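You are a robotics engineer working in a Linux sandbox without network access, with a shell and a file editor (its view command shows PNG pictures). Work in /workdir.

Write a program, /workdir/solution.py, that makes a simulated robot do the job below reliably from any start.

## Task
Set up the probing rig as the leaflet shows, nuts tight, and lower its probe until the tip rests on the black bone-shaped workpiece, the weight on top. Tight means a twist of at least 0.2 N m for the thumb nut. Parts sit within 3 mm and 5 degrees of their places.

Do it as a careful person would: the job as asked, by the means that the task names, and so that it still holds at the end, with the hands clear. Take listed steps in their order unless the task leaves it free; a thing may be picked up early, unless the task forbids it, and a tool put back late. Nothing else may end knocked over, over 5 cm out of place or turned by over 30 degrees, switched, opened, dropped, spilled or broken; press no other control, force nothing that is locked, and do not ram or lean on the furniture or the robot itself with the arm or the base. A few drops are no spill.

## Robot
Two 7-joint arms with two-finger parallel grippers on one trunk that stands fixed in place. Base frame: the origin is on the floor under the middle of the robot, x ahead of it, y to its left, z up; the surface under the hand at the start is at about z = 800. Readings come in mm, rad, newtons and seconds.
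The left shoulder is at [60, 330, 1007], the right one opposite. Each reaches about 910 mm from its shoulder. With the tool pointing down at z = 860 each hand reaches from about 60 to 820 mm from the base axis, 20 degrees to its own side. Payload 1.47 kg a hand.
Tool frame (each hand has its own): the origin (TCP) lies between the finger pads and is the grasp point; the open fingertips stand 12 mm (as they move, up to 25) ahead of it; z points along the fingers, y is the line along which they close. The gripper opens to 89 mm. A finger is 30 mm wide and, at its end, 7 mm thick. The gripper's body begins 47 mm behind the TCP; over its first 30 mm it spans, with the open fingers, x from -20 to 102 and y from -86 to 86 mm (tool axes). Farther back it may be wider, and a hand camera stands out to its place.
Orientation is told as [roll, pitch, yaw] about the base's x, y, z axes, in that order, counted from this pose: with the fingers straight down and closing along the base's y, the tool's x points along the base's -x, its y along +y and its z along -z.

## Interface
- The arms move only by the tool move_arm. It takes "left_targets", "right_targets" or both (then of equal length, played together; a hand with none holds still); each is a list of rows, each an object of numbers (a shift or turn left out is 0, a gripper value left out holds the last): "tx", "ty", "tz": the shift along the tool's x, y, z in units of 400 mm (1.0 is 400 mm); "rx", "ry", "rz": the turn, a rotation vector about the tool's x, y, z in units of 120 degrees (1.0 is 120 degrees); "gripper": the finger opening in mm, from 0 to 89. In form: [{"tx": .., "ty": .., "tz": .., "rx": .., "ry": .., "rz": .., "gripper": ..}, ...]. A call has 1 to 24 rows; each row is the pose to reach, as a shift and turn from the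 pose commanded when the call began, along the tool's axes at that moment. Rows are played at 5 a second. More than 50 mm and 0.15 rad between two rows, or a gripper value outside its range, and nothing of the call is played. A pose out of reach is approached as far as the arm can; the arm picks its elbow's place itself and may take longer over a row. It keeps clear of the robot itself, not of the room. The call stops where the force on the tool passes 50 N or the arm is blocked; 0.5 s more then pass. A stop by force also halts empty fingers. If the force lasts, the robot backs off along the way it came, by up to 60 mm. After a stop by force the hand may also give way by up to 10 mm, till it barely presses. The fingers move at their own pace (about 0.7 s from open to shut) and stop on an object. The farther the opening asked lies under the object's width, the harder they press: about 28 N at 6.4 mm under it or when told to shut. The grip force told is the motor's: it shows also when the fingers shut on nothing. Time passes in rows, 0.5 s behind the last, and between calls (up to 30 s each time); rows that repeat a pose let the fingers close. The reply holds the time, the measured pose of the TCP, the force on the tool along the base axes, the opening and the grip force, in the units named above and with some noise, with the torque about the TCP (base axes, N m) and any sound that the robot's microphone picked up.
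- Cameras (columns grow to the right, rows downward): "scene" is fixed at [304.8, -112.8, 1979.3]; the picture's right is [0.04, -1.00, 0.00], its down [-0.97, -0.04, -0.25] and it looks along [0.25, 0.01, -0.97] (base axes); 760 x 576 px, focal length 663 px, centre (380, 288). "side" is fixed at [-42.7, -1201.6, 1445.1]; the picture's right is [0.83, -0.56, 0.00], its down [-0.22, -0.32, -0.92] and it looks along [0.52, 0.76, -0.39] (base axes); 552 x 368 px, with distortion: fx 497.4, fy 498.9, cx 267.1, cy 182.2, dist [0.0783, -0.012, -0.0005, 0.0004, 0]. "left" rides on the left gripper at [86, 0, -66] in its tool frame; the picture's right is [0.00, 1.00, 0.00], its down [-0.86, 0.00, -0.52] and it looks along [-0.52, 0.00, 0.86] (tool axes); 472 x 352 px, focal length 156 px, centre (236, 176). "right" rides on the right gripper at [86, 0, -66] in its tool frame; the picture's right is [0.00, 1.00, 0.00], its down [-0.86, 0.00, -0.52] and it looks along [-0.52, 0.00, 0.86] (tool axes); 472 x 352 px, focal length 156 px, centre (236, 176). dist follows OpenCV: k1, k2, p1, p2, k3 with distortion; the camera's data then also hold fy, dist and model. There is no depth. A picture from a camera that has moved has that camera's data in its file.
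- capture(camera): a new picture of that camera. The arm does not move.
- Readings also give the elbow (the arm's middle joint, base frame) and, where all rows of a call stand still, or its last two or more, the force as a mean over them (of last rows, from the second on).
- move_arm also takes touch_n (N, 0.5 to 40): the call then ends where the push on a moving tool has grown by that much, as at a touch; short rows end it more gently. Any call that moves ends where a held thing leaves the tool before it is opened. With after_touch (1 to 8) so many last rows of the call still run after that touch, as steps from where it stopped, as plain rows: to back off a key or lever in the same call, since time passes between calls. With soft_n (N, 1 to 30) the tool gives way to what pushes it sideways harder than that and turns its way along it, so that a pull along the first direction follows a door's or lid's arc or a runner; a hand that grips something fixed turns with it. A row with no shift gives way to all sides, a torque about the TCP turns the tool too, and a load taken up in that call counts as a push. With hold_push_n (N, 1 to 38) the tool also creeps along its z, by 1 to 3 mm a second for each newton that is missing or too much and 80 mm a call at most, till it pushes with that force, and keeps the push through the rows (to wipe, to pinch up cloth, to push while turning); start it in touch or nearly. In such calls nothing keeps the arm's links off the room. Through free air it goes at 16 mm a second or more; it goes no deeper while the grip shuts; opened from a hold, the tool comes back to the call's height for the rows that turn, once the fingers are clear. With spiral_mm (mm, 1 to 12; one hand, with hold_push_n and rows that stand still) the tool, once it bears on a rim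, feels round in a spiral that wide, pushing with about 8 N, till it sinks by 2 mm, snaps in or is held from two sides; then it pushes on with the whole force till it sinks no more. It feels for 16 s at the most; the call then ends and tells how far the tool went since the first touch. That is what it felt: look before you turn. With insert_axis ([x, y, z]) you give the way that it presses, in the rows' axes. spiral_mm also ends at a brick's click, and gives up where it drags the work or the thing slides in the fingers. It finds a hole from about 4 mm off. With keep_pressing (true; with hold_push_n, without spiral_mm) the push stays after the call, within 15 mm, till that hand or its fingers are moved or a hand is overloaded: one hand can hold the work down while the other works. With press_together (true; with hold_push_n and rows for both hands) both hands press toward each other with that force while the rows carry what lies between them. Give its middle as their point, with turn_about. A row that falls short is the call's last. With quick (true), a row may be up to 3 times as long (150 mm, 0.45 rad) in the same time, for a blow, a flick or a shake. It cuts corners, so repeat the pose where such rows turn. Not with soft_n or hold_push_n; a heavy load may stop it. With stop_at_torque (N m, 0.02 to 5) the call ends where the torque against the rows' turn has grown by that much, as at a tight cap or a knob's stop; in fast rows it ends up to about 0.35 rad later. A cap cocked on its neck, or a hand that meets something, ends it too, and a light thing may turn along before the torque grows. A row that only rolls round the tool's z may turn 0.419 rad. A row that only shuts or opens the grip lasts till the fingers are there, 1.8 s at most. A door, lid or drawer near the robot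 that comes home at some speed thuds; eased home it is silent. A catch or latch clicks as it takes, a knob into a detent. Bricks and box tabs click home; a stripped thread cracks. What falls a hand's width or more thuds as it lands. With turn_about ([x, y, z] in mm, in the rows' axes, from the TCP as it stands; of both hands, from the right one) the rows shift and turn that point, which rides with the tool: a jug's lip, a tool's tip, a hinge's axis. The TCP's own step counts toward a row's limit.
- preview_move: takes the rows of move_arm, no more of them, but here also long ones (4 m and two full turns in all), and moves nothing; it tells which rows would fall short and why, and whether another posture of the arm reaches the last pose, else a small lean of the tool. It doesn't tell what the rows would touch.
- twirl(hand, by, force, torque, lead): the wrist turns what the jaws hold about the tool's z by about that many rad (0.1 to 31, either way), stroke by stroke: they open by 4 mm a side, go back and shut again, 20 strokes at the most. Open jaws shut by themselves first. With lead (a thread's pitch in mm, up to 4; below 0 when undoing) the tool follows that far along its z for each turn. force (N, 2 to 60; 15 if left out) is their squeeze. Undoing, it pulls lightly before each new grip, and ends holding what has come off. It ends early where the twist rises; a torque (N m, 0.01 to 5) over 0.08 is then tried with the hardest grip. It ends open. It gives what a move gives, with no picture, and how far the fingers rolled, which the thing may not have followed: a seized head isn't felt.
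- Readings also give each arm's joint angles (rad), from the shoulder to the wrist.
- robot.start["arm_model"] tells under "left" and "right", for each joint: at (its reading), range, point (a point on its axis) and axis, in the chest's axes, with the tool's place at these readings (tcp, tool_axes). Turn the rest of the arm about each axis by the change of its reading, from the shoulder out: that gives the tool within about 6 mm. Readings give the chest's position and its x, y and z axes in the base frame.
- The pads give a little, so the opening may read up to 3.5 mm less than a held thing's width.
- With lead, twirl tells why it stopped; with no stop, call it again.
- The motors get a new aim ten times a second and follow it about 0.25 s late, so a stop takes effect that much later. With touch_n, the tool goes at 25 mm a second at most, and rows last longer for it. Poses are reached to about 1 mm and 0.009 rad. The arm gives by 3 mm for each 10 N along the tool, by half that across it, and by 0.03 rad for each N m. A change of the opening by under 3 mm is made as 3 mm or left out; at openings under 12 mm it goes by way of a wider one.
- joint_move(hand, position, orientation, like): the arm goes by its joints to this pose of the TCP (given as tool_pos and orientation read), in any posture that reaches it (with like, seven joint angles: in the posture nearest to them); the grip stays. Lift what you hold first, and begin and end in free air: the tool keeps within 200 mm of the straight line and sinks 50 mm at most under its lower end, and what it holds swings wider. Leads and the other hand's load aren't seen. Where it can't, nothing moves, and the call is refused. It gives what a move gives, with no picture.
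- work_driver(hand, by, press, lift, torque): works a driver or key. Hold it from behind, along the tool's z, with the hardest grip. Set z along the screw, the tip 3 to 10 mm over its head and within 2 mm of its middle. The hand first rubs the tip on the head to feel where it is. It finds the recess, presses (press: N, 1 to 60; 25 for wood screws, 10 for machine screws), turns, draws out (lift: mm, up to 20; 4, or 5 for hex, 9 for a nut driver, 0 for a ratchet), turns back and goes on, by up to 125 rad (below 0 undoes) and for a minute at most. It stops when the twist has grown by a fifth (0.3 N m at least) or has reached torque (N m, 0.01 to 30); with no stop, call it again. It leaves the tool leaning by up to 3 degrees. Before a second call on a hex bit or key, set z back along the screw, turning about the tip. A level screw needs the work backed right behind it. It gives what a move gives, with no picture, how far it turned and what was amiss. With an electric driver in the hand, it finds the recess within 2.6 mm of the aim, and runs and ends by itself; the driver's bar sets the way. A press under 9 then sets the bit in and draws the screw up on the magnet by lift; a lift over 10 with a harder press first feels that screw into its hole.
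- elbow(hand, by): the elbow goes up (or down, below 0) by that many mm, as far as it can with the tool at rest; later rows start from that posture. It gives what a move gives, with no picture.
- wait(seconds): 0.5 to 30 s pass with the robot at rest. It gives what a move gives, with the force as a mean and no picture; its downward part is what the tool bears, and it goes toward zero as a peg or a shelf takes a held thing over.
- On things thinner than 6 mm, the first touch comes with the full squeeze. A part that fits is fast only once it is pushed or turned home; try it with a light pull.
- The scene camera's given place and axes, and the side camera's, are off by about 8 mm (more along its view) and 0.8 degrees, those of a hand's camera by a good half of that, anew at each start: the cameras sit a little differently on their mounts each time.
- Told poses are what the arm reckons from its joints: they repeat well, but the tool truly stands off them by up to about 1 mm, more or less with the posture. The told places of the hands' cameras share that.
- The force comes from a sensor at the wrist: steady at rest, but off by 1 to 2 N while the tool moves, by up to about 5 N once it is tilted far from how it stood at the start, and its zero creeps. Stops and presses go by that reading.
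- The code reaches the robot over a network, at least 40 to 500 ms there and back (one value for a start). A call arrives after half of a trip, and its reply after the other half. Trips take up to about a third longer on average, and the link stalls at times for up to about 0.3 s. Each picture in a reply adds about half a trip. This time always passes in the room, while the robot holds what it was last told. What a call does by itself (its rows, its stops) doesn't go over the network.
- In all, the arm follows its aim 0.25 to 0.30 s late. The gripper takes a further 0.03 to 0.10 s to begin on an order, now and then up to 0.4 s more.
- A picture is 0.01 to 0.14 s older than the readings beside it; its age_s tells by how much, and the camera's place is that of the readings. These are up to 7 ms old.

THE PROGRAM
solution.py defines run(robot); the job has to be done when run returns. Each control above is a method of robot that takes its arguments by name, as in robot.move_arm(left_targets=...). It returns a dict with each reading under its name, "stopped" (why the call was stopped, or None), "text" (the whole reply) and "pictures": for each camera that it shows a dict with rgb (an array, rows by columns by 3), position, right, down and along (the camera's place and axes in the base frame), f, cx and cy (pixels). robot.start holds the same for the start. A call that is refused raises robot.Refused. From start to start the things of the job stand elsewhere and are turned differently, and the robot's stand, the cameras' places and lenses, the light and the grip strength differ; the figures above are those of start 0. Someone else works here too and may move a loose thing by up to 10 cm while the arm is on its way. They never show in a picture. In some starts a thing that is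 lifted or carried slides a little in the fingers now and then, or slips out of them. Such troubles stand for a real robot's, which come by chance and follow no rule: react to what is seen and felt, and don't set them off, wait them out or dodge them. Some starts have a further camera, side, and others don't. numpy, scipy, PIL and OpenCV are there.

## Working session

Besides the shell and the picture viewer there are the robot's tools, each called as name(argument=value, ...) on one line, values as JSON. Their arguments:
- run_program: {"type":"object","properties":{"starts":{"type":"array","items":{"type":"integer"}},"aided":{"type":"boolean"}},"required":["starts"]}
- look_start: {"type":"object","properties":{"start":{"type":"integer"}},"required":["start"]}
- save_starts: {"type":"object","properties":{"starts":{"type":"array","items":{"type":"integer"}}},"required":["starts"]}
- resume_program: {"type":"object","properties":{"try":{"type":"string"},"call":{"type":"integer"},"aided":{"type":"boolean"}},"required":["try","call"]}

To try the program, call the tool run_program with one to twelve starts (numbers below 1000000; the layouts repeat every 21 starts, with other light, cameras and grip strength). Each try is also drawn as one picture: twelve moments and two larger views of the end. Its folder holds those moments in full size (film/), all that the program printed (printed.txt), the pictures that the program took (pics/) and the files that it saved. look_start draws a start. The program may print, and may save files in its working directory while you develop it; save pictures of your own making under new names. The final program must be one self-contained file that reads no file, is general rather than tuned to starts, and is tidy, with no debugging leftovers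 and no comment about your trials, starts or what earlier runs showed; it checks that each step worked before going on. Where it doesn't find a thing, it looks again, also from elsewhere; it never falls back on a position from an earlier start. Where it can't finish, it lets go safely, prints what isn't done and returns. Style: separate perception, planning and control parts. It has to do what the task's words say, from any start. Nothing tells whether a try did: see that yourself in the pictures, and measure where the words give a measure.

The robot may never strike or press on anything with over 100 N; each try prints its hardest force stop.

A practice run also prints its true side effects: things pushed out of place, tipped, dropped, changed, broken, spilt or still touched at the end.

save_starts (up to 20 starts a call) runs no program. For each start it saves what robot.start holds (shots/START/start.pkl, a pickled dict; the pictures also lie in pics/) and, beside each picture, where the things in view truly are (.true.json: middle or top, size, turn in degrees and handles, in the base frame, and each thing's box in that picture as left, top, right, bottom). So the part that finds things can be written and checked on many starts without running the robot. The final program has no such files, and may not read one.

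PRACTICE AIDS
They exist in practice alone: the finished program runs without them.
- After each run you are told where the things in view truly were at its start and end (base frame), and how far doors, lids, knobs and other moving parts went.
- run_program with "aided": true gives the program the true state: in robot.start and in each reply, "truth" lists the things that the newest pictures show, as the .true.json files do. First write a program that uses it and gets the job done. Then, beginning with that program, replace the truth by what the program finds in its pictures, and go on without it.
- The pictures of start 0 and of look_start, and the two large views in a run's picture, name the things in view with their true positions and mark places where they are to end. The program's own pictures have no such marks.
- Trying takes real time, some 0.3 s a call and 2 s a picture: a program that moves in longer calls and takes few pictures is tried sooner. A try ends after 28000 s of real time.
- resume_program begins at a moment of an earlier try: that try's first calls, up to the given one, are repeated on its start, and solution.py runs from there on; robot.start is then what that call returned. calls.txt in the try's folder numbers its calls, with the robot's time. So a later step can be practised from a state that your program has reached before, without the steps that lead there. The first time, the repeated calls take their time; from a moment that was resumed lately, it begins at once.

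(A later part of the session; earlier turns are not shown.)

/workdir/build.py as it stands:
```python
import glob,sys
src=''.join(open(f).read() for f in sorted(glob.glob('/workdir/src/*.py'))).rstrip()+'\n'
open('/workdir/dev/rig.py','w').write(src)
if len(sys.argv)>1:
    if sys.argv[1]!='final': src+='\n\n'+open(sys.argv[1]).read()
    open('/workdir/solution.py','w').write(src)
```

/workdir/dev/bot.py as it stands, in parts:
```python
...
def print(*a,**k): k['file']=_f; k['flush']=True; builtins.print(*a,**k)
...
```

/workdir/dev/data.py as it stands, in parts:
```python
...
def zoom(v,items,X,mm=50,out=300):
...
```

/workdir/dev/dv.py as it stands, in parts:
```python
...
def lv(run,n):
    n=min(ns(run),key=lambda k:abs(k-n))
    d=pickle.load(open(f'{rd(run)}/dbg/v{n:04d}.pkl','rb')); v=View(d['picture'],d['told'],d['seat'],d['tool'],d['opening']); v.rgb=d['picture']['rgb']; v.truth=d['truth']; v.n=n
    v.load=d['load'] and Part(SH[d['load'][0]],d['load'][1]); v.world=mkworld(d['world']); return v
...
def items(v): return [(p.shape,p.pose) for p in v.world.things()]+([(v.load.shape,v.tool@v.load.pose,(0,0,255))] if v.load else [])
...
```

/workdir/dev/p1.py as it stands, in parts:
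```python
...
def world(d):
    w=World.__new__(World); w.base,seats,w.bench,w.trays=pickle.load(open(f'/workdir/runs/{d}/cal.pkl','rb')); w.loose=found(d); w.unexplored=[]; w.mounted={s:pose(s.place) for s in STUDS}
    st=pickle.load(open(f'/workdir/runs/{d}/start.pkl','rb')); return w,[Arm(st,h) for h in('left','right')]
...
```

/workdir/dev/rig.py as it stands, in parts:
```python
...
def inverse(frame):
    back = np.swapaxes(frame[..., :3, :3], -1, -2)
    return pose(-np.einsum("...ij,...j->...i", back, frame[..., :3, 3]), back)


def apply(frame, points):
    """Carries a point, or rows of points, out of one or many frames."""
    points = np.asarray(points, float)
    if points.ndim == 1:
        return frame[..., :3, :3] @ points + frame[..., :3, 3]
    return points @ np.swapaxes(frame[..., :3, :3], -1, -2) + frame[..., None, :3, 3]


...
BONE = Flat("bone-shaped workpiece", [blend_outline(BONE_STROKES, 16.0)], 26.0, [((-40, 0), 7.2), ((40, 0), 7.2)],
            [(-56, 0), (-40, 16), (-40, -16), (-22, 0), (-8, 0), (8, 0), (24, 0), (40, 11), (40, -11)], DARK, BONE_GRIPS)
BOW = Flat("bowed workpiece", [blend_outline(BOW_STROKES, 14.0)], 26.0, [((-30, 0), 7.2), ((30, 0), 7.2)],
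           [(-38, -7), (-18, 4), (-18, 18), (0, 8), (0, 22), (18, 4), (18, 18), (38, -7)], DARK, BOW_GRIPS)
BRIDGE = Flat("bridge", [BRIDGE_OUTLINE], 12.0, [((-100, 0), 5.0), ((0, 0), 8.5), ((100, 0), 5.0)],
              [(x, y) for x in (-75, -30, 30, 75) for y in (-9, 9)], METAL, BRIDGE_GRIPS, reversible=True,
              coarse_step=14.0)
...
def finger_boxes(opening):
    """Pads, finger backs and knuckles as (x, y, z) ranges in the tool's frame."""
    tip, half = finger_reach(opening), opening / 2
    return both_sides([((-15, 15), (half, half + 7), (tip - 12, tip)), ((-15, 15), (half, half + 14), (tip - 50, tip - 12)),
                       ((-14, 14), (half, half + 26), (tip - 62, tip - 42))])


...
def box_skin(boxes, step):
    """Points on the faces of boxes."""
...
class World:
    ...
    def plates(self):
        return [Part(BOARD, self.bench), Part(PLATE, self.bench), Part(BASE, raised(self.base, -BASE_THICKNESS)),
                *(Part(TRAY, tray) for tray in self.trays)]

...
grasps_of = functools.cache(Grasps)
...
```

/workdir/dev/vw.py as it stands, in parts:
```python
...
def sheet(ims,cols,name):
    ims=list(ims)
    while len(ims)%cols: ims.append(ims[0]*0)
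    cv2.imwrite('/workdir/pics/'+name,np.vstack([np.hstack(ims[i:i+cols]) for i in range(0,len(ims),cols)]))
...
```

```bash
cd /workdir && python3 lg.py 021 s | awk '/#####/ || /!|:|spiral|via|asi/' | cut -c1-330
```

```text
##### runs/021_start10
 2 dowel@213 [L0.3] spiral@234
 4 dowel@271 [t84 R2.1 -14>70] 290: slid [  6.7 -11.7  -9.2] 2 spiral@293
 8 datum @386 [L0.7] spiral@407
 9 column@417 417: drag 44 None [675, 498] [R1.1 10>10] spiral@438 spiral@442
 12 thumb@516 [R0.9] 593: twist 0.25 606: twist 0.27
 13 thumb@607 607: drag 44 None [672, 495] [R1.0] spiral@629 691: twist 0.26 704: twist 0.26
 15 probe@733 [t92 R8.6 -32>80] 773: sway 3.9 tilt 2.3/2 799: sway 3.3 tilt 4.4/3
 16 weigh@799 [R0.6] 836: sway 6.0 tilt 1.5/3
 15 probe@836 886: sway 3.5 tilt 2.0/3
 16 weigh@886 [R0.6] 923: sway 2.6 tilt 3.2/2
##### runs/021_start13
 3 dowel@214 [L0.2] spiral@235
 8 datum @361 [L1.1 5>5] spiral@382
 11 bridg@454 454: drag 44 None [497, 671] [R0.6 5>5]
 12 thumb@484 [R0.5] 562: twist 0.23 575: twist 0.27
 13 thumb@576 [R2.3 15>15] 658: twist 0.21 671: twist 0.26
 14 guide@672 [R0.5] spiral@695
 15 probe@705 [R0.4 5>5] 744: sway 5.5 tilt 5.7/5 771: sway 2.2 tilt 1.1/2
 16 weigh@771 [t9 R0.8 -7>5] 813: sway 1.9 tilt 4.2/2
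##### runs/021_start5
 1 dowel@196 [L0.5] spiral@221
 4 dowel@286 [t50 L3.2 21>70] spiral@309
 8 datum @408 [t92 L5.9 -17>75] !438  the datum ball is not seen in its place
 11 bridg@520 520: drag 45 None [541, 597] [R3.9 5>5]
 12 thumb@552 [L0.5] 633: twist 0.23 646: twist 0.29
 13 thumb@647 647: drag 45 None [541, 599] [R0.5] 725: twist 0.26 738: twist 0.26
 14 guide@739 [R0.7] spiral@761
 15 probe@771 [t92 R2.9 -17>75] !776  the probe is not where it was [t92 R2.9 -17>75] 844: sway 5.7 tilt 5.9/4 871: sway 4.3 tilt 5.6/4 898: sway 4.3 tilt 5.3/3
 16 weigh@898 [t8 R0.9 12>5] 938: sway 7.9 tilt 8.1/4
 15 probe@938 989: sway 3.8 tilt 4.3/3
 16 weigh@989 [L0.6] 1027: sway 4.4 tilt 4.0/4
##### runs/021_start6
 1 dowel@213 [L0.9 20>20] spiral@235
 4 dowel@301 [t90 R4.1 -20>70] [t90 L3.8 -21>70] !318  the fingers did not get hold of the dowel [t90 L4.1 60>-30] 350: REFUSED joint_move it found no way ther 351: REFUSED joint_move it found no way ther spiral@362
 7 bone-s@429 [L4.0 25>25] !442  the fingers did not get hold of the bone-shaped workpiece [L4.4 -15>-15] !468  the fingers did not get hold of the bone-shaped workpiece [L0.4 nan>0 via] [R1.7 10>10]
 8 datum @537 [t93 L4.4 58>-35 via] [R0.7]
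 9 column@591 591: drag 46 [-24.  10.   0.] [693, 669] 617: drag 40 None [681, 671] [R1.4 20>20]
 10 colum@648 648: drag 40 None [681, 670] [t90 R2.6 -25>65]
 11 bridg@679 679: drag 40 None [681, 670] [R1.4 15>15]
 12 thumb@708 708: drag 40 None [681, 671] [R2.7 15>15] 790: twist 0.27
 13 thumb@791 791: drag 39 None [680, 670] [R0.9] 870: twist 0.24 883: twist 0.25 896: twist 0.27
 15 probe@928 [t91 R2.9 -12>80] [t92 R3.0 -12>80] 978: sway 4.1 tilt 2.9/3 !978  there is no way to take the probe from above 998: sway 4.7 tilt 2.9/3 !998  there is no way to take the probe from above 1018: sway 4.6 tilt 3.0/3
 16 weigh@1018 [t9 R1.2 9>15] 1057: sway 7.8 tilt 7.2/3
 15 probe@1057 !1080  there is no way to take the probe from above 1097: sway 7.8 tilt 7.2/3 !1097  there is no way to take the probe from above 1115: sway 7.8 tilt 7.2/3 !1115  there is no way to take the probe from above 1133: sway 7.8 tilt 7.2/3 !1133  there is no way to take the probe from above 1151: sway 7.8 tilt 7.2/3 !11
 16 weigh@1205 [R1.5 15>15] !1276  the weight did not go home 1307: sway 4.7 tilt 4.0/5
 15 probe@1307 !1307  there is no way to take the probe from above 1326: sway 4.8 tilt 4.8/5 !1326  there is no way to take the probe from above 1345: sway 4.7 tilt 4.7/5 !1345  there is no way to take the probe from above 1362: sway 4.7 tilt 4.8/5 !1362  there is no way to take the probe from above 1379: sway 4.8 tilt 5.6/5 !13
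##### runs/021_start7
 6 bowed @332 [L4.2 15>15] spiral@352
 7 bone-s@362 [t7 L3.2 18>25 via] !372  the fingers did not get hold of the bone-shaped workpiece [t7 L4.0 -19>-25 via] [L1.4 5>5]
 9 column@469 469: drag 46 [-50.  24.   0.] [735, 555] 493: drag 40 [-46.  22.   0.] [729, 549] 517: drag 34 [-39.  19.   0.] [723, 543] [R1.3 20>20]
 12 thumb@630 [R2.3 15>15] spiral@651 !661  there is no way to take the thumb nut from above !676  there is no way to take the thumb nut from above !694  there is no way to take the thumb nut from above !710  there is no way to take the thumb nut from above !726  there is no way to take the thumb nut from above !742  there is no
##### runs/021_start8
 3 dowel@246 [t90 L8.0 41>20 via] !256  the fingers did not get hold of the dowel [t90 R3.9 -21>70] !281  the dowel is not where it was [t90 L6.6 -25>65 via] [R0.2]
 4 dowel@351 351: sweep [t90 L5.5 50>-40] !536  the dowel is not seen in its place
 8 datum @636 [L0.7] spiral@659
 10 colum@699 699: drag 45 None [563, 364] [t90 R2.6 -10>80] spiral@723
 12 thumb@765 [R0.5] 843: twist 0.26 856: twist 0.27
 13 thumb@857 857: drag 45 None [563, 364] [R0.5] 934: twist 0.28
 15 probe@962 [t91 R2.4 -26>65] [t90 R2.4 -25>65] 1011: sway 1.3 tilt 0.8/1
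 16 weigh@1011 [R0.6] 1047: sway 1.4 tilt 1.4/1
##### runs/021_start9
 2 dowel@244 [L0.2] spiral@268
 3 dowel@278 [L0.2] spiral@299
 7 bone-s@395 [t12 L3.3 17>25] !406  the fingers did not get hold of the bone-shaped workpiece [t11 L4.1 -13>-20] !433  the fingers did not get hold of the bone-shaped workpiece [t11 L3.9 27>30]
 9 column@505 505: drag 45 [-44.   1.   0.] [660, 706] !513  the hand met something on its way !514  the hand met something on its way !515  the hand met something on its way 533: drag 31 None [662, 676] [R1.6 40>40] !548  the column slipped
 10 colum@569 569: drag 31 None [663, 677] [R1.1 10>10]
 11 bridg@600 600: drag 31 None [662, 676] [R1.8 15>15]
 12 thumb@628 628: drag 31 None [662, 676] [t34 L1.6 34>0] 708: twist 0.22 721: twist 0.24 734: twist 0.25
 13 thumb@735 735: drag 30 None [661, 676] [t26 R1.8 26>0] 813: twist 0.25 826: twist 0.26 839: twist 0.27
 15 probe@867 [t100 R4.3 -33>85] !939  the probe did not go home [t90 R2.1 -35>55] 990: slid [ 1.7  0.9 -6.4] 78 !1038  the probe did not go home [t90 R2.2 -35>55] 1088: slid [ 2.4 -1.1 -4.7] 70 1158: sway 0.9 tilt 2.5/1
 16 weigh@1158 [t9 R1.5 12>20] !1163  the weight is not where it was 1179: sway 0.9 tilt 2.5/1 1189: sway 0.9 tilt 2.5/1 [t180 R1.7 20>20] !1202  the weight slipped 1218: sway 0.9 tilt 2.5/1 [R2.0 25>25] 1238: slid [ 0.1  0.  -5.7] 1 1261: sway 2.6 tilt 1.1/1
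```

```bash
cd /workdir && python3 lg.py 021_start6 429 443; python3 lg.py 021_start6 456 469; python3 lg.py 021_start7 362 373;  python3 lg.py 021_start9 395 407; python3 lg.py 021_start9 423 434
```

```text
##### runs/021_start6
429 fit _fit_base base p sup 0.70 seen 2293 moved [0.1 0 -0] [-0 0 0] TRUTH [0.4 -0.2] yaw -89.92/-90.0
429 fit fit_mounted bowed sup 0.53 seen 413 moved [0.6 0.2 0.3] [6 2 -0] TRUTH [0.4 -0.1 0.3] tilt 0.4/0
429 === STEP 7 bone-shaped workpiece
429 PLAN bone-shaped workpiece [745 353 819] tilt 0 sup 0.76 L cost 4.0 grasp 2.46 lean 25>25 direct [701 -35 818] 0
430 l m 2 at [619.8 27.1 908.1] err [-0.4 0.3 -0.1] [0 0 6] F [-0.1 -0.9 0.1] w60.0 
436 fit follow_part bone-s sup 0.77 seen 240 moved [-0.2 -0.6 -0] [0 -0 -7] TRUTH [-0.6 -0.1 -0] tilt 0.0/0
437 l m 8 t8.0 at [774.7 341.3 863.4] err [0 0.5 0.2] [1 2 -0] F [-0.1 -0.5 0.3] w60.0 
439 fit follow_part bone-s sup 0.81 seen 520 moved [0 -0.2 -0] [0 0 1] TRUTH [-0.6 -0.3 -0] tilt 0.0/0
440 l m 1 t8.0 at [774.8 340.3 863.5] err [0.1 -0.3 0.3] [1 2 -2] F [0 -0.5 0.2] w60.0 
441 l m 14 t4.0 at [775.2 340.4 855.2] err [0.5 -0.2 18.4] [1 2 -2] F [-0.2 -0.6 0.3] w60.0 STOP touch 
442 l m 1 at [774.4 340.4 856.6] err [-0.8 0 0.7] [0 0 0] F [-0.1 -0.5 0.3] w60.0 
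442 SETBACK the fingers did not get hold of the bone-shaped workpiece
443 l m 15 t12.0 at [774.4 340.5 928.2] err [-0.8 0.1 0.3] [0 0 0] F [-0.1 -0.5 0.3] w60.0 
##### runs/021_start6
458 REVIEW [744 353 821] 150.0 5 views; new: bone [745 354 819] t0 0.81 TRUTH [-0.1 -0.2 0] tilt 0.0/0; lacking []
458 PLAN bone-shaped workpiece [745 354 819] tilt 0 sup 0.81 L cost 4.4 grasp 2.42 lean -15>-15 direct [701 -35 818] 0
459 l m 2 at [750.7 340.5 934.9] err [0.5 -0.6 0] [1 1 0] F [-0.2 -0.6 0.3] w60.0 
462 fit follow_part bone-s sup 0.76 seen 601 moved [-0.3 -0.3 -0.2] [-0 -0 0] TRUTH [-0.4 -0.5 -0.2] tilt 0.0/0
463 l m 8 t8.0 at [775.6 339.3 862] err [0.1 -0.1 -0] [0 2 1] F [-0.2 -0.6 0.5] w60.0 
465 fit follow_part bone-s sup 0.75 seen 1318 moved [-0 -0.1 -0.3] [-0 -0 0] TRUTH [-0.4 -0.7 -0.3] tilt 0.0/0
466 l m 1 t8.0 at [775.6 339.3 862] err [0.2 0 -0] [0 2 1] F [-0.2 -0.5 0.6] w60.0 
467 l m 14 t4.0 at [775.5 339.2 855.9] err [0.1 -0.1 20.2] [0 4 1] F [-0.9 -0.6 1.4] w60.0 STOP touch 
468 l m 1 at [775.5 339.3 856] err [0 0.1 -0.6] [0 -2 1] F [-0.3 -0.6 1] w60.0 
468 SETBACK the fingers did not get hold of the bone-shaped workpiece
469 l m 9 t12.0 at [775 339.4 900.9] err [-0.5 0.2 -0.7] [0 -2 1] F [-0.1 -0.7 0.2] w60.0 
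##### runs/021_start7
362 fit _fit_base base p sup 0.80 seen 2285 moved [-0.2 -0.2 -0] [0 -0 0] TRUTH [0.5 -0.4] yaw 176.73/177.0
362 fit fit_mounted bowed sup 0.59 seen 377 moved [-0.1 0.1 -1.3] [3 5 -7] TRUTH [-0.8 -0.1 -1.3] tilt 0.3/0
362 === STEP 7 bone-shaped workpiece
362 PLAN bone-shaped workpiece [830 476 817] tilt 7 sup 0.81 L cost 3.2 grasp 2.46 lean 18>25 via [433 425 800] 0
363 l m 2 at [662.6 105.6 912.7] err [0.1 0.5 -0] [0 0 0] F [0.1 0.7 0.3] w59.6 
366 fit follow_part bone-s sup 0.73 seen 360 moved [0.1 0.1 -0.1] [-1 3 3] TRUTH [0.2 0.5 0.4] tilt 7.1/7
367 l m 7 t8.0 at [808.7 444.4 867.3] err [0 0.1 0.3] [-0 -4 -3] F [-0.7 0.2 0.2] w59.6 
369 fit follow_part bone-s sup 0.76 seen 861 moved [0 0.1 -0.1] [-2 4 1] TRUTH [0.2 0.6 0.5] tilt 7.4/7
370 l m 1 t8.0 at [808.6 444.4 866.9] err [-0.2 0 -0.4] [-4 -0 -4] F [-0.6 0.5 0] w59.6 
371 l m 15 t4.0 at [809.5 444.5 847.9] err [0.7 0.1 9.3] [1 -5 -3] F [-0.1 0.5 1] w59.6 STOP touch 
372 l m 1 at [809.2 444.4 849.1] err [-0.3 -0.1 0.5] [-2 -0 -1] F [-0.5 0.6 0.3] w59.6 
372 SETBACK the fingers did not get hold of the bone-shaped workpiece
373 l m 17 t12.0 at [809.2 444.1 932.7] err [-0.3 -0.4 0.1] [-2 -0 -1] F [-0.2 0.6 0.2] w59.6 
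##### runs/021_start9
395 fit _fit_base base p sup 0.60 seen 2262 moved [-0 0.4 -0] [-0 0 3] TRUTH [1.1 -0.6] yaw -89.81/-90.0
395 fit fit_mounted bowed sup 0.31 seen 433 moved [-0.2 0.3 -0] [-0 -7 1] TRUTH [-0 0.6 1] tilt 0.4/0
395 === STEP 7 bone-shaped workpiece
395 PLAN bone-shaped workpiece [772 457 818] tilt 12 sup 0.74 L cost 3.3 grasp 2.46 lean 17>25 direct [701 65 818] 0
396 l m 2 at [620.3 125.8 908.2] err [0.4 0.2 -0.1] [0 0 0] F [-0.3 0.8 -0.2] w60.0 
400 fit follow_part bone-s sup 0.67 seen 179 moved [0.4 0.1 -0.1] [-3 0 -4] TRUTH [0.6 0.7 0.1] tilt 12.1/12
401 l m 8 t8.0 at [773.2 489.4 870.2] err [-0.2 0.2 0.2] [0 -1 -2] F [-0.2 0.9 0] w60.0 
403 fit follow_part bone-s sup 0.70 seen 425 moved [-0.3 -0 -0.1] [-6 2 1] TRUTH [0.3 0.6 -0.1] tilt 12.2/12
404 l m 1 t8.0 at [773.2 489.2 870] err [0.1 -0 -0.1] [6 -3 -4] F [-0.2 0.7 -0.2] w60.0 
405 l m 17 t4.0 at [773.9 488.8 857] err [0.8 -0.4 20.8] [-5 -3 -2] F [0.1 1.2 0.4] w60.0 STOP touch 
406 l m 1 at [772.9 489.6 857.2] err [-1 0.8 -0.5] [2 1 -1] F [-0.1 0.9 -0.4] w60.0 
406 SETBACK the fingers did not get hold of the bone-shaped workpiece
407 l m 15 t12.0 at [773 489.1 929.5] err [-0.9 0.3 -0.2] [2 1 -1] F [0.1 0.7 -0.4] w60.0 
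##### runs/021_start9
423 l m 2 at [751.4 431.7 924.9] err [0.1 -0.1 -0] [-2 4 -1] F [0 0.7 -0.2] w60.0 
427 fit follow_part bone-s sup 0.58 seen 547 moved [0.7 0.1 -0.3] [9 -0 6] TRUTH [1 0.7 -0.6] tilt 11.0/12
427 fit follow_part bone-s sup 0.58 seen 547 moved [1.3 -0 -0.5] [4 1 3] TRUTH [0.9 0.7 0] tilt 11.0/12
428 l m 7 t8.0 at [773.8 489.7 869.7] err [0.3 0 0.6] [3 1 -1] F [0.1 0.5 -0.3] w60.0 
430 fit follow_part bone-s sup 0.57 seen 1189 moved [0.6 -0.1 -0.7] [0 7 -1] TRUTH [1.4 0.6 -0.4] tilt 11.5/12
430 fit follow_part bone-s sup 0.57 seen 1188 moved [1.4 -0 -0.7] [0 4 0] TRUTH [1.3 0.6 -0.5] tilt 11.7/12
431 l m 1 t8.0 at [773.6 489.7 869.4] err [-0.6 0.1 0.3] [3 -3 -0] F [-0.1 0.6 -0.5] w60.0 
432 l m 17 t4.0 at [774.7 489.8 856.7] err [0.5 0.2 20.6] [-1 -9 0] F [-0.3 1 0.3] w60.0 STOP touch 
433 l m 1 at [774.7 489.7 856.9] err [0 -0.1 -0.5] [-0 9 -0] F [0.4 0.6 0.1] w60.0 
433 SETBACK the fingers did not get hold of the bone-shaped workpiece
434 l m 15 t12.0 at [775.1 489.9 929.4] err [0.4 0.1 -0] [1 7 -0] F [-0.4 0.5 -0.3] w60.0 
```

```bash
cd /workdir && python3 build.py && cd dev && cat > q1.py <<'X'
from dv import *
for run,n in (('021_start6',439),('021_start6',465),('021_start7',369),('021_start9',403),('021_start9',430),('021_start9',460)):
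    v=lv(run,n); p=[p for p in v.world.loose if p.shape is BONE][0]; T=inverse(p.pose)@v.tool
    print(run,v.n,T[:3,3],np.degrees(np.arctan2(T[1,1],T[0,1]))-90)
g=grasps_of(BONE)
for sh in (BONE,BOW,BRIDGE):
  g=grasps_of(sh); out={}
  for T,w in zip(g.tools,g.widths):
    ol=np.float32(sh.outlines[0]); r=[]
    for gap in (0,9):
        P=apply(T,box_skin(finger_boxes(w+gap),2.0)); P=P[(P[:,2]>0)&(P[:,2]<sh.height)]
        r.append(-max(cv2.pointPolygonTest(ol,(x,y),True) for x,y,z in P.tolist()))
    out.setdefault((w,round(np.degrees(np.arctan2(T[1,1],T[0,1]))-90)%180,round(np.degrees(np.arccos(-T[2,2])))),[]).append(r)
  for k in sorted(out): print(sh.name[:4],k,np.min(out[k],0),np.max(out[k],0))
X
python3 q1.py | head -80; cd ..; python3 lg.py 021_start6 301 319; python3 lg.py 021_start8 246 282
```

```text
021_start6 439 [-35.98  -4.95  57.4 ] -50.006220871598394
021_start6 465 [-37.85  -2.77  56.1 ] -229.91942140708358
021_start7 369 [-45.48   7.65  59.5 ] -230.15977261270257
021_start9 403 [-36.02 -11.77  64.03] -50.12190047893376
021_start9 430 [-37.07  -9.94  63.06] -230.04459361727913
021_start9 456 [-33.23  -9.49  66.17] -25.165737257809127
##### runs/021_start6
301 fit _fit_base base p sup 0.91 seen 3255 moved [-0.1 -0.1 -0] [0 -0 0] TRUTH [0.1 0] yaw -89.87/-90.0
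301 fit fit_mounted dowel sup 0.55 seen 69 moved [0.1 -0.3 -0.1] [6 6 -0] TRUTH [0.2 -0.5 0.9] tilt 0.5/0
301 === STEP 4 dowel
301 PLAN dowel [533 186 806] tilt 90 sup 0.55 R cost 4.1 grasp 1.46 lean -20>70 direct [615 -67 806] 0
303 r m 2 at [300.1 -479.5 1080.1] err [0.1 0.5 0.1] [0 0 2] F [-0.2 0.4 -0.4] w23.6 
306 fit follow_part dowel sup 0.58 seen 91 moved [0.5 -0.2 0] [0 2 11] TRUTH [-0 -0.2 -0.1] tilt 90.1/90
306 fit follow_part dowel sup 0.57 seen 92 moved [-0.5 -0.4 -0] [0 0 -10] TRUTH [-8 0.9 3.4] tilt 90.0/90
306 PLAN dowel [526 187 809] tilt 90 sup 0.55 L cost 3.8 grasp 1.46 lean -21>70 direct [615 -67 806] 0
308 l m 2 at [300 480 1080.3] err [0 0 0.3] [-4 -0 4] F [-0.2 -0.7 -0.2] w23.6 
312 fit follow_part dowel sup 0.55 seen 86 moved [-0.4 -0.1 -0.1] [-0 -1 10] TRUTH [-8.5 0.8 3.4] tilt 89.9/90
313 l m 8 t8.0 at [510.6 186.6 851.8] err [0.5 0.5 0.4] [2 4 -1] F [0.1 -0.8 0.1] w23.6 
315 fit follow_part dowel sup 0.56 seen 183 moved [0.1 -0.3 0] [-0 -4 13] TRUTH [-8.3 0.5 3.4] tilt 89.7/90
316 l m 1 t8.0 at [510.3 185.3 852] err [0.1 -0.3 0.6] [1 4 1] F [0 -0.6 -0.1] w23.6 
317 l m 9 t4.0 at [510.1 185 834.1] err [-0.1 -0.6 0.7] [1 4 1] F [-0.1 -0.7 0.1] w23.6 
318 l m 2 at [510.3 185.2 835.5] err [0.1 -0.4 2.1] [1 -1 1] F [-1.6 -0.4 4.1] w0.0 
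318 SETBACK the fingers did not get hold of the dowel
319 l m 2 at [510.1 185.1 836] err [-0.1 -0.5 2.6] [0 1 0] F [-0.3 -0.6 0.8] w10.9 
##### runs/021_start8
246 fit _fit_base base p sup 0.75 seen 2989 moved [0.1 -0.1 -0] [0 0 -1] TRUTH [-0.1 0.3] yaw -157.38/-157.0
246 fit fit_mounted dowel sup 0.55 seen 68 moved [0.3 -0.1 -0.3] [-4 7 0] TRUTH [0.1 0.7 0.7] tilt 0.5/0
246 === STEP 3 dowel
246 PLAN dowel [469 53 817] tilt 90 sup 0.37 L cost 8.0 grasp 2.15 lean 41>20 via [307 74 806] 90
247 l m 2 at [523.9 0.7 913.8] err [-0.5 0.4 -0.3] [0 0 0] F [0.2 0.4 0] w23.6 
250 fit follow_part dowel sup 0.39 seen 93 moved [-2.2 -0.1 0] [4 -1 -7] TRUTH [1.1 0 11.2] tilt 90.2/90
251 l m 8 t8.0 at [486.5 66.7 863.8] err [0.7 0.3 0.2] [1 -0 -1] F [-0.1 0.5 -0.1] w23.6 
253 fit follow_part dowel sup 0.40 seen 194 moved [-0.3 -0.1 0] [10 -3 -5] TRUTH [0.8 -0.1 11.2] tilt 90.6/90
254 l m 1 t8.0 at [485.9 65.7 863.8] err [0.3 -0.5 0.2] [1 -0 -2] F [-0.3 0.7 0.1] w23.6 
255 l m 14 t4.0 at [485.8 66.5 836.7] err [0.2 0.3 -0.2] [2 1 -3] F [-0.2 0.5 -0.1] w23.6 
256 l m 2 at [485.8 66.6 836.8] err [0.2 0.4 -0.1] [2 -0 -2] F [-0.1 0.6 0] w0.0 
256 SETBACK the fingers did not get hold of the dowel
257 l m 2 at [485.9 66.6 836.8] err [0.3 0.4 -0.1] [2 -0 -2] F [-0.2 0.5 0] w10.8 
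258 l m 20 t12.0 at [485.7 65.8 933.4] err [0.1 -0.4 0.5] [1 -0 -2] F [-0.3 0.6 -0.2] w10.8 
274 fit _fit_base base p sup 0.77 seen 5806 moved [0.2 -0.3 -0] [0 -0 2] TRUTH [0.1 -0] yaw -157.29/-157.0
274 fit follow_part round sup 0.76 seen 1166 moved [0.3 0.5 -0.7] [0 -0 -0] TRUTH [0.6 0.9 -0.7] tilt 0.0/0
274 fit follow_part dowel sup 0.37 seen 394 moved [-0.9 0.4 0] [-1 0 -4] TRUTH [-6.9 2.3 5.5] tilt 90.1/90
274 fit follow_part dowel sup 0.61 seen 415 moved [0.4 -0.7 -0.1] [3 -0 6] TRUTH [1 0.2 5.9] tilt 89.8/90
274 fit fit_mounted dowel sup 0.06 seen 209 moved [-0.5 -0.1 -0.1] [2 0 -0] TRUTH [-55.9 -22.8 12.9] tilt 0.1/0
274 REVIEW [467 53 815] 150.0 5 views; new: lacking ['dowe']
274 PLAN dowel [467 53 812] tilt 90 sup 0.54 R cost 3.9 grasp 1.46 lean -21>70 direct [469 -23 806] 0
277 r m 2 at [300 -480.2 1079.6] err [0 -0.2 -0.4] [-2 0 -2] F [-0.4 0.5 0.3] w23.6 
281 fit follow_part dowel sup 0.27 seen 88 moved [-0.9 -0.1 -0] [2 -1 -24] TRUTH [0.1 0 5.9] tilt 89.9/90
281 fit follow_part dowel sup 0.44 seen 90 moved [-0 -1 -0] [-2 1 -11] TRUTH [-2.9 -8.5 5.8] tilt 90.1/90
281 SETBACK the dowel is not where it was
282 r m 10 t12.0 at [460.8 39.1 937.1] err [0.1 0 0.1] [-1 1 -2] F [-0.4 0.3 -0.1] w23.6 /workdir/dev/q1.py:13: RuntimeWarning: invalid value encountered in arccos
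  out.setdefault((w,round(np.degrees(np.arctan2(T[1,1],T[0,1]))-90)%180,round(np.degrees(np.arccos(-T[2,2])))),[]).append(r)
Traceback (most recent call last):
  File "/workdir/dev/q1.py", line 13, in <module>
    out.setdefault((w,round(np.degrees(np.arctan2(T[1,1],T[0,1]))-90)%180,round(np.degrees(np.arccos(-T[2,2])))),[]).append(r)
                                                                          ~~~~~^^^^^^^^^^^^^^^^^^^^^^^^^^^^^^^^
ValueError: cannot convert float NaN to integer
```

```bash
cd /workdir/dev && cat > q2.py <<'X'
from dv import *
ims=[]
for run,n,c in (('021_start6',306,[533,186,806.]),('021_start6',315,[533,186,806.]),('021_start8',253,[467,53,806.]),('021_start8',268,[467,53,806.]),('021_start8',271,[467,53,806.]),('021_start8',281,[467,53,806.])):
    v=lv(run,n); print(v.n,v.eye); ims.append(zoom(v,items(v)+[(p.shape,p.pose,(255,0,255)) for p in v.world.plates()],np.array(c),50,450))
    print([ (t['centre'],t['tilt']) for t in v.truth if 'dowel' in t['name'] and t['tilt']>20], [(t['name'],t['centre'],t['yaw']) for t in v.truth if 'tray' in t['name']], v.world.trays[0][:3,3])
sheet(ims,3,'a.png')
X
python3 q2.py
```

```text
306 [421.07 202.25 909.85]
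[([534.0, 186.0, 806.0], 90)] [] [660.17 264.86 800.  ]
315 [410.49 193.5  881.29]
[([534.0, 186.0, 806.0], 90)] [] [660.17 264.86 800.  ]
253 [516.59   1.55 926.5 ]
[([686.0, 250.0, 806.0], 90), ([466.0, 53.0, 806.0], 90)] [] [559.85 215.99 800.  ]
268 [ 524.05   19.56 1011.87]
[([686.0, 250.0, 806.0], 90), ([466.0, 53.0, 806.0], 90)] [] [559.85 215.99 800.  ]
271 [ 450.57   54.15 1022.07]
[([686.0, 250.0, 806.0], 90), ([466.0, 53.0, 806.0], 90)] [] [559.85 215.99 800.  ]
281 [428.33 -58.62 922.04]
[([686.0, 250.0, 806.0], 90), ([466.0, 53.0, 806.0], 90)] [] [559.85 215.99 800.  ]
```

View /workdir/pics/a.png

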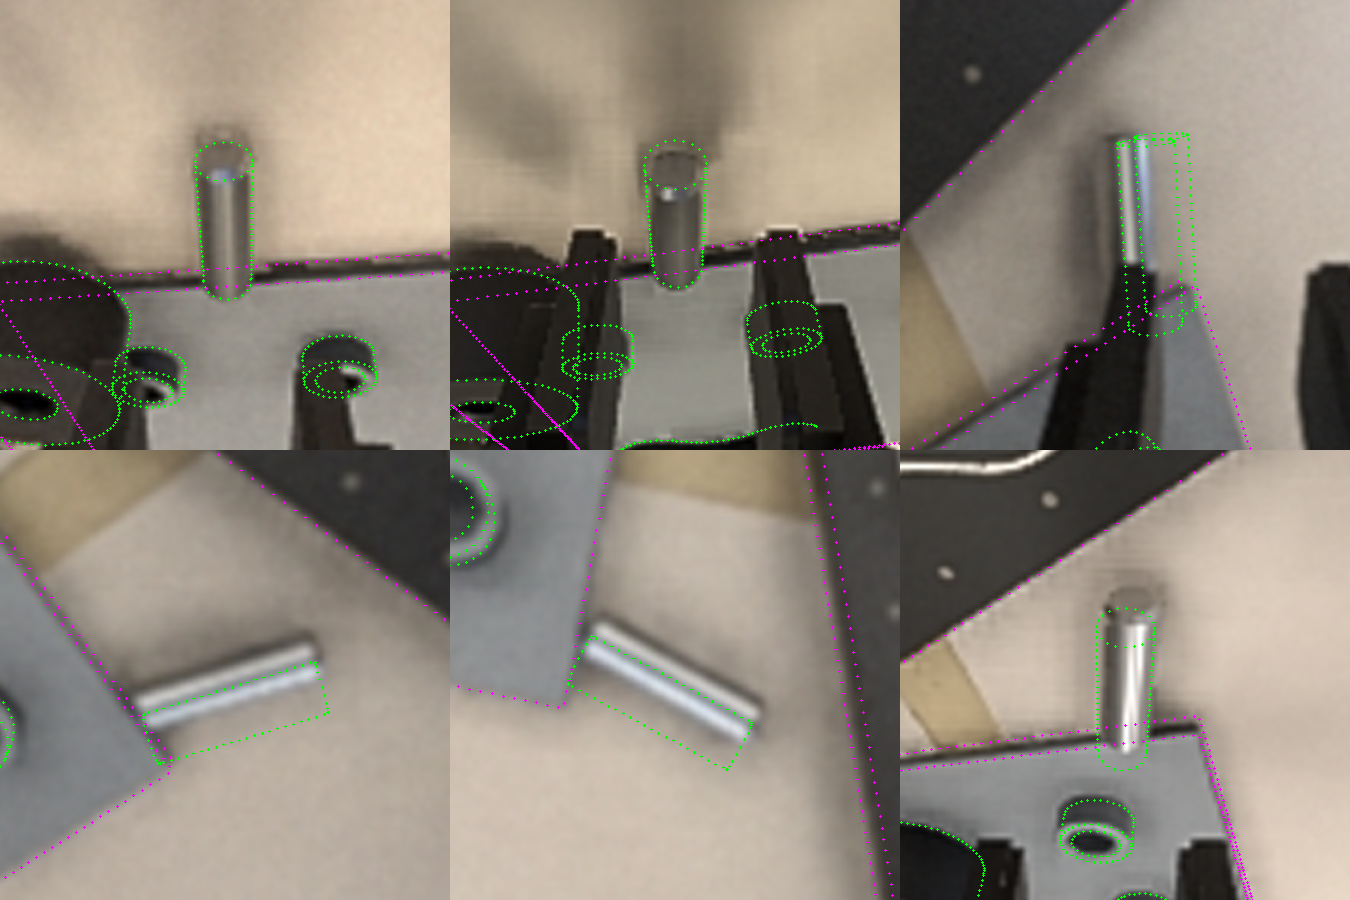

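```bash
cd /workdir && python3 lg.py 021_start5 425 456 | grep -v "^[0-9]* [lr] m" ; python3 lg.py 021_start8 525 556| grep -v "^[0-9]* [lr] m"; python3 lg.py 021_start9 535 569;  python3 lg.py 021_start9 1158 1218 | cut -c1-200
```

```text
##### runs/021_start5
429 load TRUTH [-0.5 0.1 0.4] tilt 0.1/1
429 fit _fit_base base p sup 0.63 seen 990 moved [-0.2 -0.1 -0] [0 0 0] TRUTH [-0.1 -0.1] yaw -90.28/-90.0
438 fit _fit_base base p sup 0.60 seen 922 moved [-0.4 -0.4 -0] [0 0 -2] TRUTH [-0.5 -0.6] yaw -90.39/-90.0
438 fit fit_mounted datum sup 0.61 seen 171 moved [-0.1 -0.2 -0.3] [8 -2 -0] TRUTH [-1.3 -0.4 2.7] tilt 0.5/0
438 SETBACK the datum ball is not seen in its place
##### runs/021_start8
527 load TRUTH [-0.6 0.3 0.1] tilt 0.1/179
527 fit _fit_base base p sup 0.78 seen 2280 moved [0.6 -0.1 -0] [0 0 3] TRUTH [0.2 0.1] yaw -157.34/-157.0
536 fit _fit_base base p sup 0.76 seen 2263 moved [0.2 -0.1 -0] [0 0 -1] TRUTH [0.4 0] yaw -157.42/-157.0
536 fit fit_mounted dowel sup 0.32 seen 69 moved [-0.3 0.3 -0.4] [-1 -2 -0] TRUTH [0.3 0.6 6.6] tilt 0.1/180
536 SETBACK the dowel is not seen in its place
554 fit _fit_base base p sup 0.92 seen 6042 moved [-0.3 -0 -0] [0 -0 -2] TRUTH [0 0] yaw -157.50/-157.0
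554 fit fit_mounted dowel sup 0.61 seen 59 moved [-0.2 0.3 -0.4] [-3 -3 -0] TRUTH [0 0.6 0.6] tilt 0.3/180
554 REVIEW [413 -54 833] 150.0 5 views; new: lacking []
554 === STEP 5 round workpiece
554 PLAN round workpiece [556 121 819] tilt 0 sup 0.66 R cost 0.2 grasp 0.22 lean 0>0 direct [412 -53 818] 0
##### runs/021_start9
538 fit follow_part column sup 0.62 seen 109 moved [0.3 0.1 -0] [-0 -0 -0] TRUTH [-0.3 0.3 -0] tilt 0.0/0
539 r m 8 t8.0 at [680.4 -338.7 912.1] err [-0.3 0.2 -0.2] [-2 -2 3] F [0.4 2.2 -1.6] w33.6 
541 fit follow_part column sup 0.67 seen 249 moved [-0.1 0.1 -0.1] [-0 -0 -0] TRUTH [-0.4 0.4 -0.1] tilt 0.0/0
542 r m 1 t8.0 at [680.5 -338.7 912.6] err [-0.1 0.1 0.3] [-2 -2 4] F [0.5 2.2 -1.6] w33.6 
543 r m 23 t4.0 at [681 -339 866.4] err [0.4 -0.2 -0.1] [-2 -2 5] F [0.8 1.8 -1.4] w33.6 
544 r m 2 at [680.9 -339 866.3] err [0.3 -0.2 -0.2] [-2 -2 4] F [0.8 2 -1.3] w21.7 
545 r m 7 t12.0 at [680.7 -338.5 899.2] err [0.1 0.3 0.7] [-2 -2 4] F [0.3 2 -2.2] w21.7 
548 SETBACK the column slipped
549 r m 2 at [691.4 145.8 1020.8] err [0.1 -0.1 0.3] [0 0 0] F [-0.8 0.8 -0.8] w10.8 
569 fit _fit_base base p sup 0.73 seen 3141 moved [0.5 -1 -0] [0 -0 2] TRUTH [0.8 -0.5] yaw -97.02/-97.0
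569 fit fit_mounted column sup 0.68 seen 596 moved [-0.4 0.7 -0.5] [2 1 0] TRUTH [0.3 -0.4 0.5] tilt 0.1/0
569 REVIEW [699 153 833] 150.0 5 views; new: lacking []
569 === STEP 10 column
569 NOTE drag 31 None [663, 677]
569 PLAN column [636 -235 842] tilt 0 sup 0.56 R cost 1.1 grasp 0.35 lean 10>10 direct [674 -47 818] 0
##### runs/021_start9
1158 fit _fit_base base p sup 0.81 seen 1418 moved [0.2 0.1 -0] [0 -0 -1] TRUTH [0.4 0.4] yaw -97.16/-97.0
1158 fit fit_mounted probe sup 0.65 seen 1564 moved [-0.6 -0.4 -2.3] [2 26 0] TRUTH [-1.9 0.7 -1.8] tilt 2.5/1
1158 fit fit_mounted probe sup 0.65 seen 1564 moved [-0.6 -0.4 -2.3] [2 26 0] TRUTH [-1.9 0.7 -1.8] tilt 2.5/1
1158 NOTE sway 0.9 tilt 2.5/1
1158 === STEP 16 weight
1158 PLAN weight [551 -383 811] tilt 9 sup 0.75 R cost 1.5 grasp 0.77 lean 12>20 direct [688 53 973] 0
1159 r m 2 at [692.4 -16.4 1000.4] err [0.4 0.5 0.3] [-2 1 1] F [0.9 1.3 -1.3] w59.7 
1163 fit follow_part weight sup 0.12 seen 210 moved [1.3 -0.3 -0] [0 -1 -2] TRUTH [-11.6 61.3 3.6] tilt 8.8/0
1163 SETBACK the weight is not where it was
1164 r m 8 t12.0 at [553.3 -382.6 923.9] err [0.7 -0.1 0.9] [-0 0 -0] F [0.7 -1 0.5] w59.7 
1179 fit fit_mounted probe sup 0.00 seen 0 moved [0 0 0] [0 0 0] TRUTH [-0.5 1.1 0.5] tilt 0.0/1
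1179 NOTE sway 0.9 tilt 2.5/1
1179 REVIEW [551 -383 815] 150.0 5 views; new: weig [564 -445 809] t154 0.52 TRUTH [0.2 0.5 2] tilt 154.3/0; lacking []
1189 fit fit_mounted probe sup 0.00 seen 0 moved [0 0 0] [0 0 0] TRUTH [-0.5 1.1 0.5] tilt 0.0/1
1189 NOTE sway 0.9 tilt 2.5/1
1189 REVIEW [564 -445 809] 35.0 3 views; new: weig [564 -445 807] t180 0.78 TRUTH [0.1 -0.1 0] tilt 180.0/0; lacking []
1189 PLAN weight [564 -445 807] tilt 180 sup 0.78 R cost 1.7 grasp 0.77 lean 20>20 direct [688 53 973] 0
1190 r m 2 at [538.5 -492.3 858.7] err [-0.1 -0.3 0.6] [-3 4 0] F [0.2 0.1 -0.4] w59.7 
1193 fit follow_part weight sup 0.66 seen 233 moved [0 -0.2 -0.3] [2 6 0] TRUTH [0.1 -0.4 -0.3] tilt 179.6/0
1194 r m 8 t8.0 at [559.8 -443.4 844.8] err [0.3 0.8 0.1] [-3 -1 3] F [-0.7 -1.4 0.5] w59.7 
1196 fit follow_part weight sup 0.73 seen 526 moved [-0.4 0.1 -0.7] [3 11 -0] TRUTH [-0.2 -0.3 -0.7] tilt 179.3/0
1197 r m 1 t8.0 at [558.7 -443.9 845.1] err [-0.5 0.1 0.4] [-4 -1 2] F [-0.7 -1.6 0.1] w59.7 
1198 r m 9 t4.0 at [559.3 -444.1 828.6] err [0.1 -0.1 0.2] [-4 -1 2] F [-1 -1.2 0.5] w59.7 
1199 r m 2 at [559.4 -444.1 828.7] err [0.2 -0.1 0.3] [-4 -1 2] F [-0.8 -1.2 0.4] w48.1 
1200 r m 4 t12.0 at [559 -443.7 848.9] err [-0.2 0.3 0.5] [-4 1 1] F [-0.9 -1.5 -1.5] w48.1 
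1202 SETBACK the weight slipped
1203 r m 2 at [716.3 -228.2 955] err [0 0 0] [0 0 0] F [-1.3 -1 0.3] w10.8 
1218 fit fit_mounted probe sup 0.07 seen 16 moved [-0.6 -0.1 -0] [-1 10 -0] TRUTH [-4 1.9 -12.8] tilt 10.3/1
1218 NOTE sway 0.9 tilt 2.5/1
1218 REVIEW [721 -228 821] 150.0 5 views; new: weig [715 -265 813] t0 0.70 TRUTH [0.3 0.4 0] tilt 0.0/0; lacking []
1218 PLAN weight [715 -265 813] tilt 0 sup 0.70 R cost 2.0 grasp 0.87 lean 25>25 direct [688 53 973] 0
```

```bash
cd /workdir && grep -h "FOUND" runs/021_start9/log.txt | cut -c1-900; grep -h "REVIEW\|probe" runs/021_start9/log.txt | grep -i "prob" | cut -c1-230 | head -40; cd dev; python3 dv.py 021_start9 f 872 875 987 990
```

```text
[123 200s c62] FOUND bone [773 457 818] t11 0.60; bowe [728 285 819] t0 0.62; roun [642 229 819] t0 0.63; datu [710 519 828] t0 0.48; dowe [772 275 821] t0 0.59; dowe [643 474 827] t0 0.58; dowe [620 520 821] t0 0.54; dowe [644 354 827] t0 0.53; dowe [616 332 827] t0 0.53; prob [621 -85 827] t98 0.46; brid [ 731 -258  820] t0 0.74; weig [ 551 -383  812] t13 0.61; guid [ 629 -352  819] t0 0.66; thum [ 547 -314  811] t25 0.53; thum [ 549 -165  812] t34 0.47; colu [ 680 -329  842] t0 0.62; colu [ 636 -235  842] t0 0.56; lacking []
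[166 288s c65] REVIEW [621. -85. 827.] 35.0 3 views; new: prob [621. -86. 826.] t100 0.53 TRUTH [-0.3  0.8  1.4] tilt 100.5/100; lacking []
[533 821s c92]   fit follow_part probe sup 0.30 seen 2018 moved [ 0.2 -0.7 -0.3] [ 4.  4. 14.] TRUTH [-3.6 -1.5  6.8] tilt 100.1/95
[867 1387s c117] === STEP 15 probe
[867 1387s c119] PLAN probe [621. -87. 830.] tilt 100 sup 0.53 R cost 4.3 grasp 0.42 lean -33>85 direct [686.  54. 844.] 0
[872 1394s c119]   fit follow_part probe sup 0.28 seen 423 moved [-1.3  0.4 -0.1] [-0.  0. 12.] TRUTH [-5.6 -1.8  7.9] tilt 100.1/94
[872 1394s c119]   fit follow_part probe sup 0.34 seen 419 moved [ 0.1  0.4 -0. ] [ 2.  2. 13.] TRUTH [-3.6  2.1  7.8] tilt 100.0/94
[875 1398s c119]   fit follow_part probe sup 0.36 seen 903 moved [-0.1 -0.8 -0.3] [6. 7. 9.] TRUTH [-3.4  1.5  7.1] tilt 99.4/94
[939 1477s c120] SETBACK the probe did not go home
[970 1515s c122] PLAN probe [ 369. -159.  824.] tilt 90 sup 1.00 R cost 2.1 grasp 0.15 lean -35>55 direct [686.  54. 844.] 0
[975 1521s c122]   fit follow_part probe sup 0.28 seen 512 moved [-0.5 -0.1 -0. ] [ 1. -2. -1.] TRUTH [ 6.1 -1.   2.5] tilt 89.6/90
[975 1521s c122]   fit follow_part probe sup 0.48 seen 514 moved [-0.9 -0.3 -0. ] [  1.  -1. -18.] TRUTH [4.8 2.4 2.4] tilt 89.5/90
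[978 1524s c122]   fit follow_part probe sup 0.54 seen 1021 moved [-3.  -1.5 -0.6] [-1.  3. -2.] TRUTH [1.8 0.9 1.9] tilt 89.7/90
[990 1542s c123]   fit follow_load probe sup 0.66 seen 115 moved [-0.5  0.1  0.3] [ 0. -2.  0.] TRUTH [-721.1  -53.9 -962.6] tilt 129.4/0
[1038 1612s c123] SETBACK the probe did not go home
[1069 1651s c125] PLAN probe [ 368. -174.  821.] tilt 90 sup 1.00 R cost 2.2 grasp 0.15 lean -35>55 direct [686.  54. 844.] 0
[1074 1656s c125]   fit follow_part probe sup 0.52 seen 520 moved [-0.3  1.9 -0.2] [-1.  1. 15.] TRUTH [-1.1 -0.6 -0.2] tilt 90.0/90
[1077 1660s c125]   fit follow_part probe sup 0.56 seen 1046 moved [-0.3  0.3 -0.2] [ 1. -2.  1.] TRUTH [-1.4 -0.3 -0.3] tilt 89.9/90
[1088 1678s c126]   fit follow_load probe sup 0.71 seen 129 moved [ 0.1 -0.2  0.2] [ -0. -10.  -0.] TRUTH [-719.4  -54.2 -966.1] tilt 129.0/0
[1158 1780s c127]   fit fit_mounted probe sup 0.65 seen 1564 moved [-0.6 -0.4 -2.3] [ 2. 26.  0.] TRUTH [-1.9  0.7 -1.8] tilt 2.5/1
[1158 1780s c127]   fit fit_mounted probe sup 0.65 seen 1564 moved [-0.6 -0.4 -2.3] [ 2. 26.  0.] TRUTH [-1.9  0.7 -1.8] tilt 2.5/1
[1179 1808s c129]   fit fit_mounted probe sup 0.00 seen 0 moved [0. 0. 0.] [0. 0. 0.] TRUTH [-0.5  1.1  0.5] tilt 0.0/1
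[1189 1826s c131]   fit fit_mounted probe sup 0.00 seen 0 moved [0. 0. 0.] [0. 0. 0.] TRUTH [-0.5  1.1  0.5] tilt 0.0/1
[1218 1866s c133]   fit fit_mounted probe sup 0.07 seen 16 moved [-0.6 -0.1 -0. ] [-1. 10. -0.] TRUTH [ -4.    1.9 -12.8] tilt 10.3/1
[1238 1897s c135]   fit fit_mounted probe sup 0.55 seen 189 moved [-0. -0.  0.] [ 5. -3. -0.] TRUTH [-2.4  0.2 -1.8] tilt 2.4/1
[1261 1927s c136]   fit fit_mounted probe sup 0.56 seen 372 moved [ 0.1  0.1 -1. ] [-29. -40.  -0.] TRUTH [ 1.5 -0.5 -0.5] tilt 1.1/1
```

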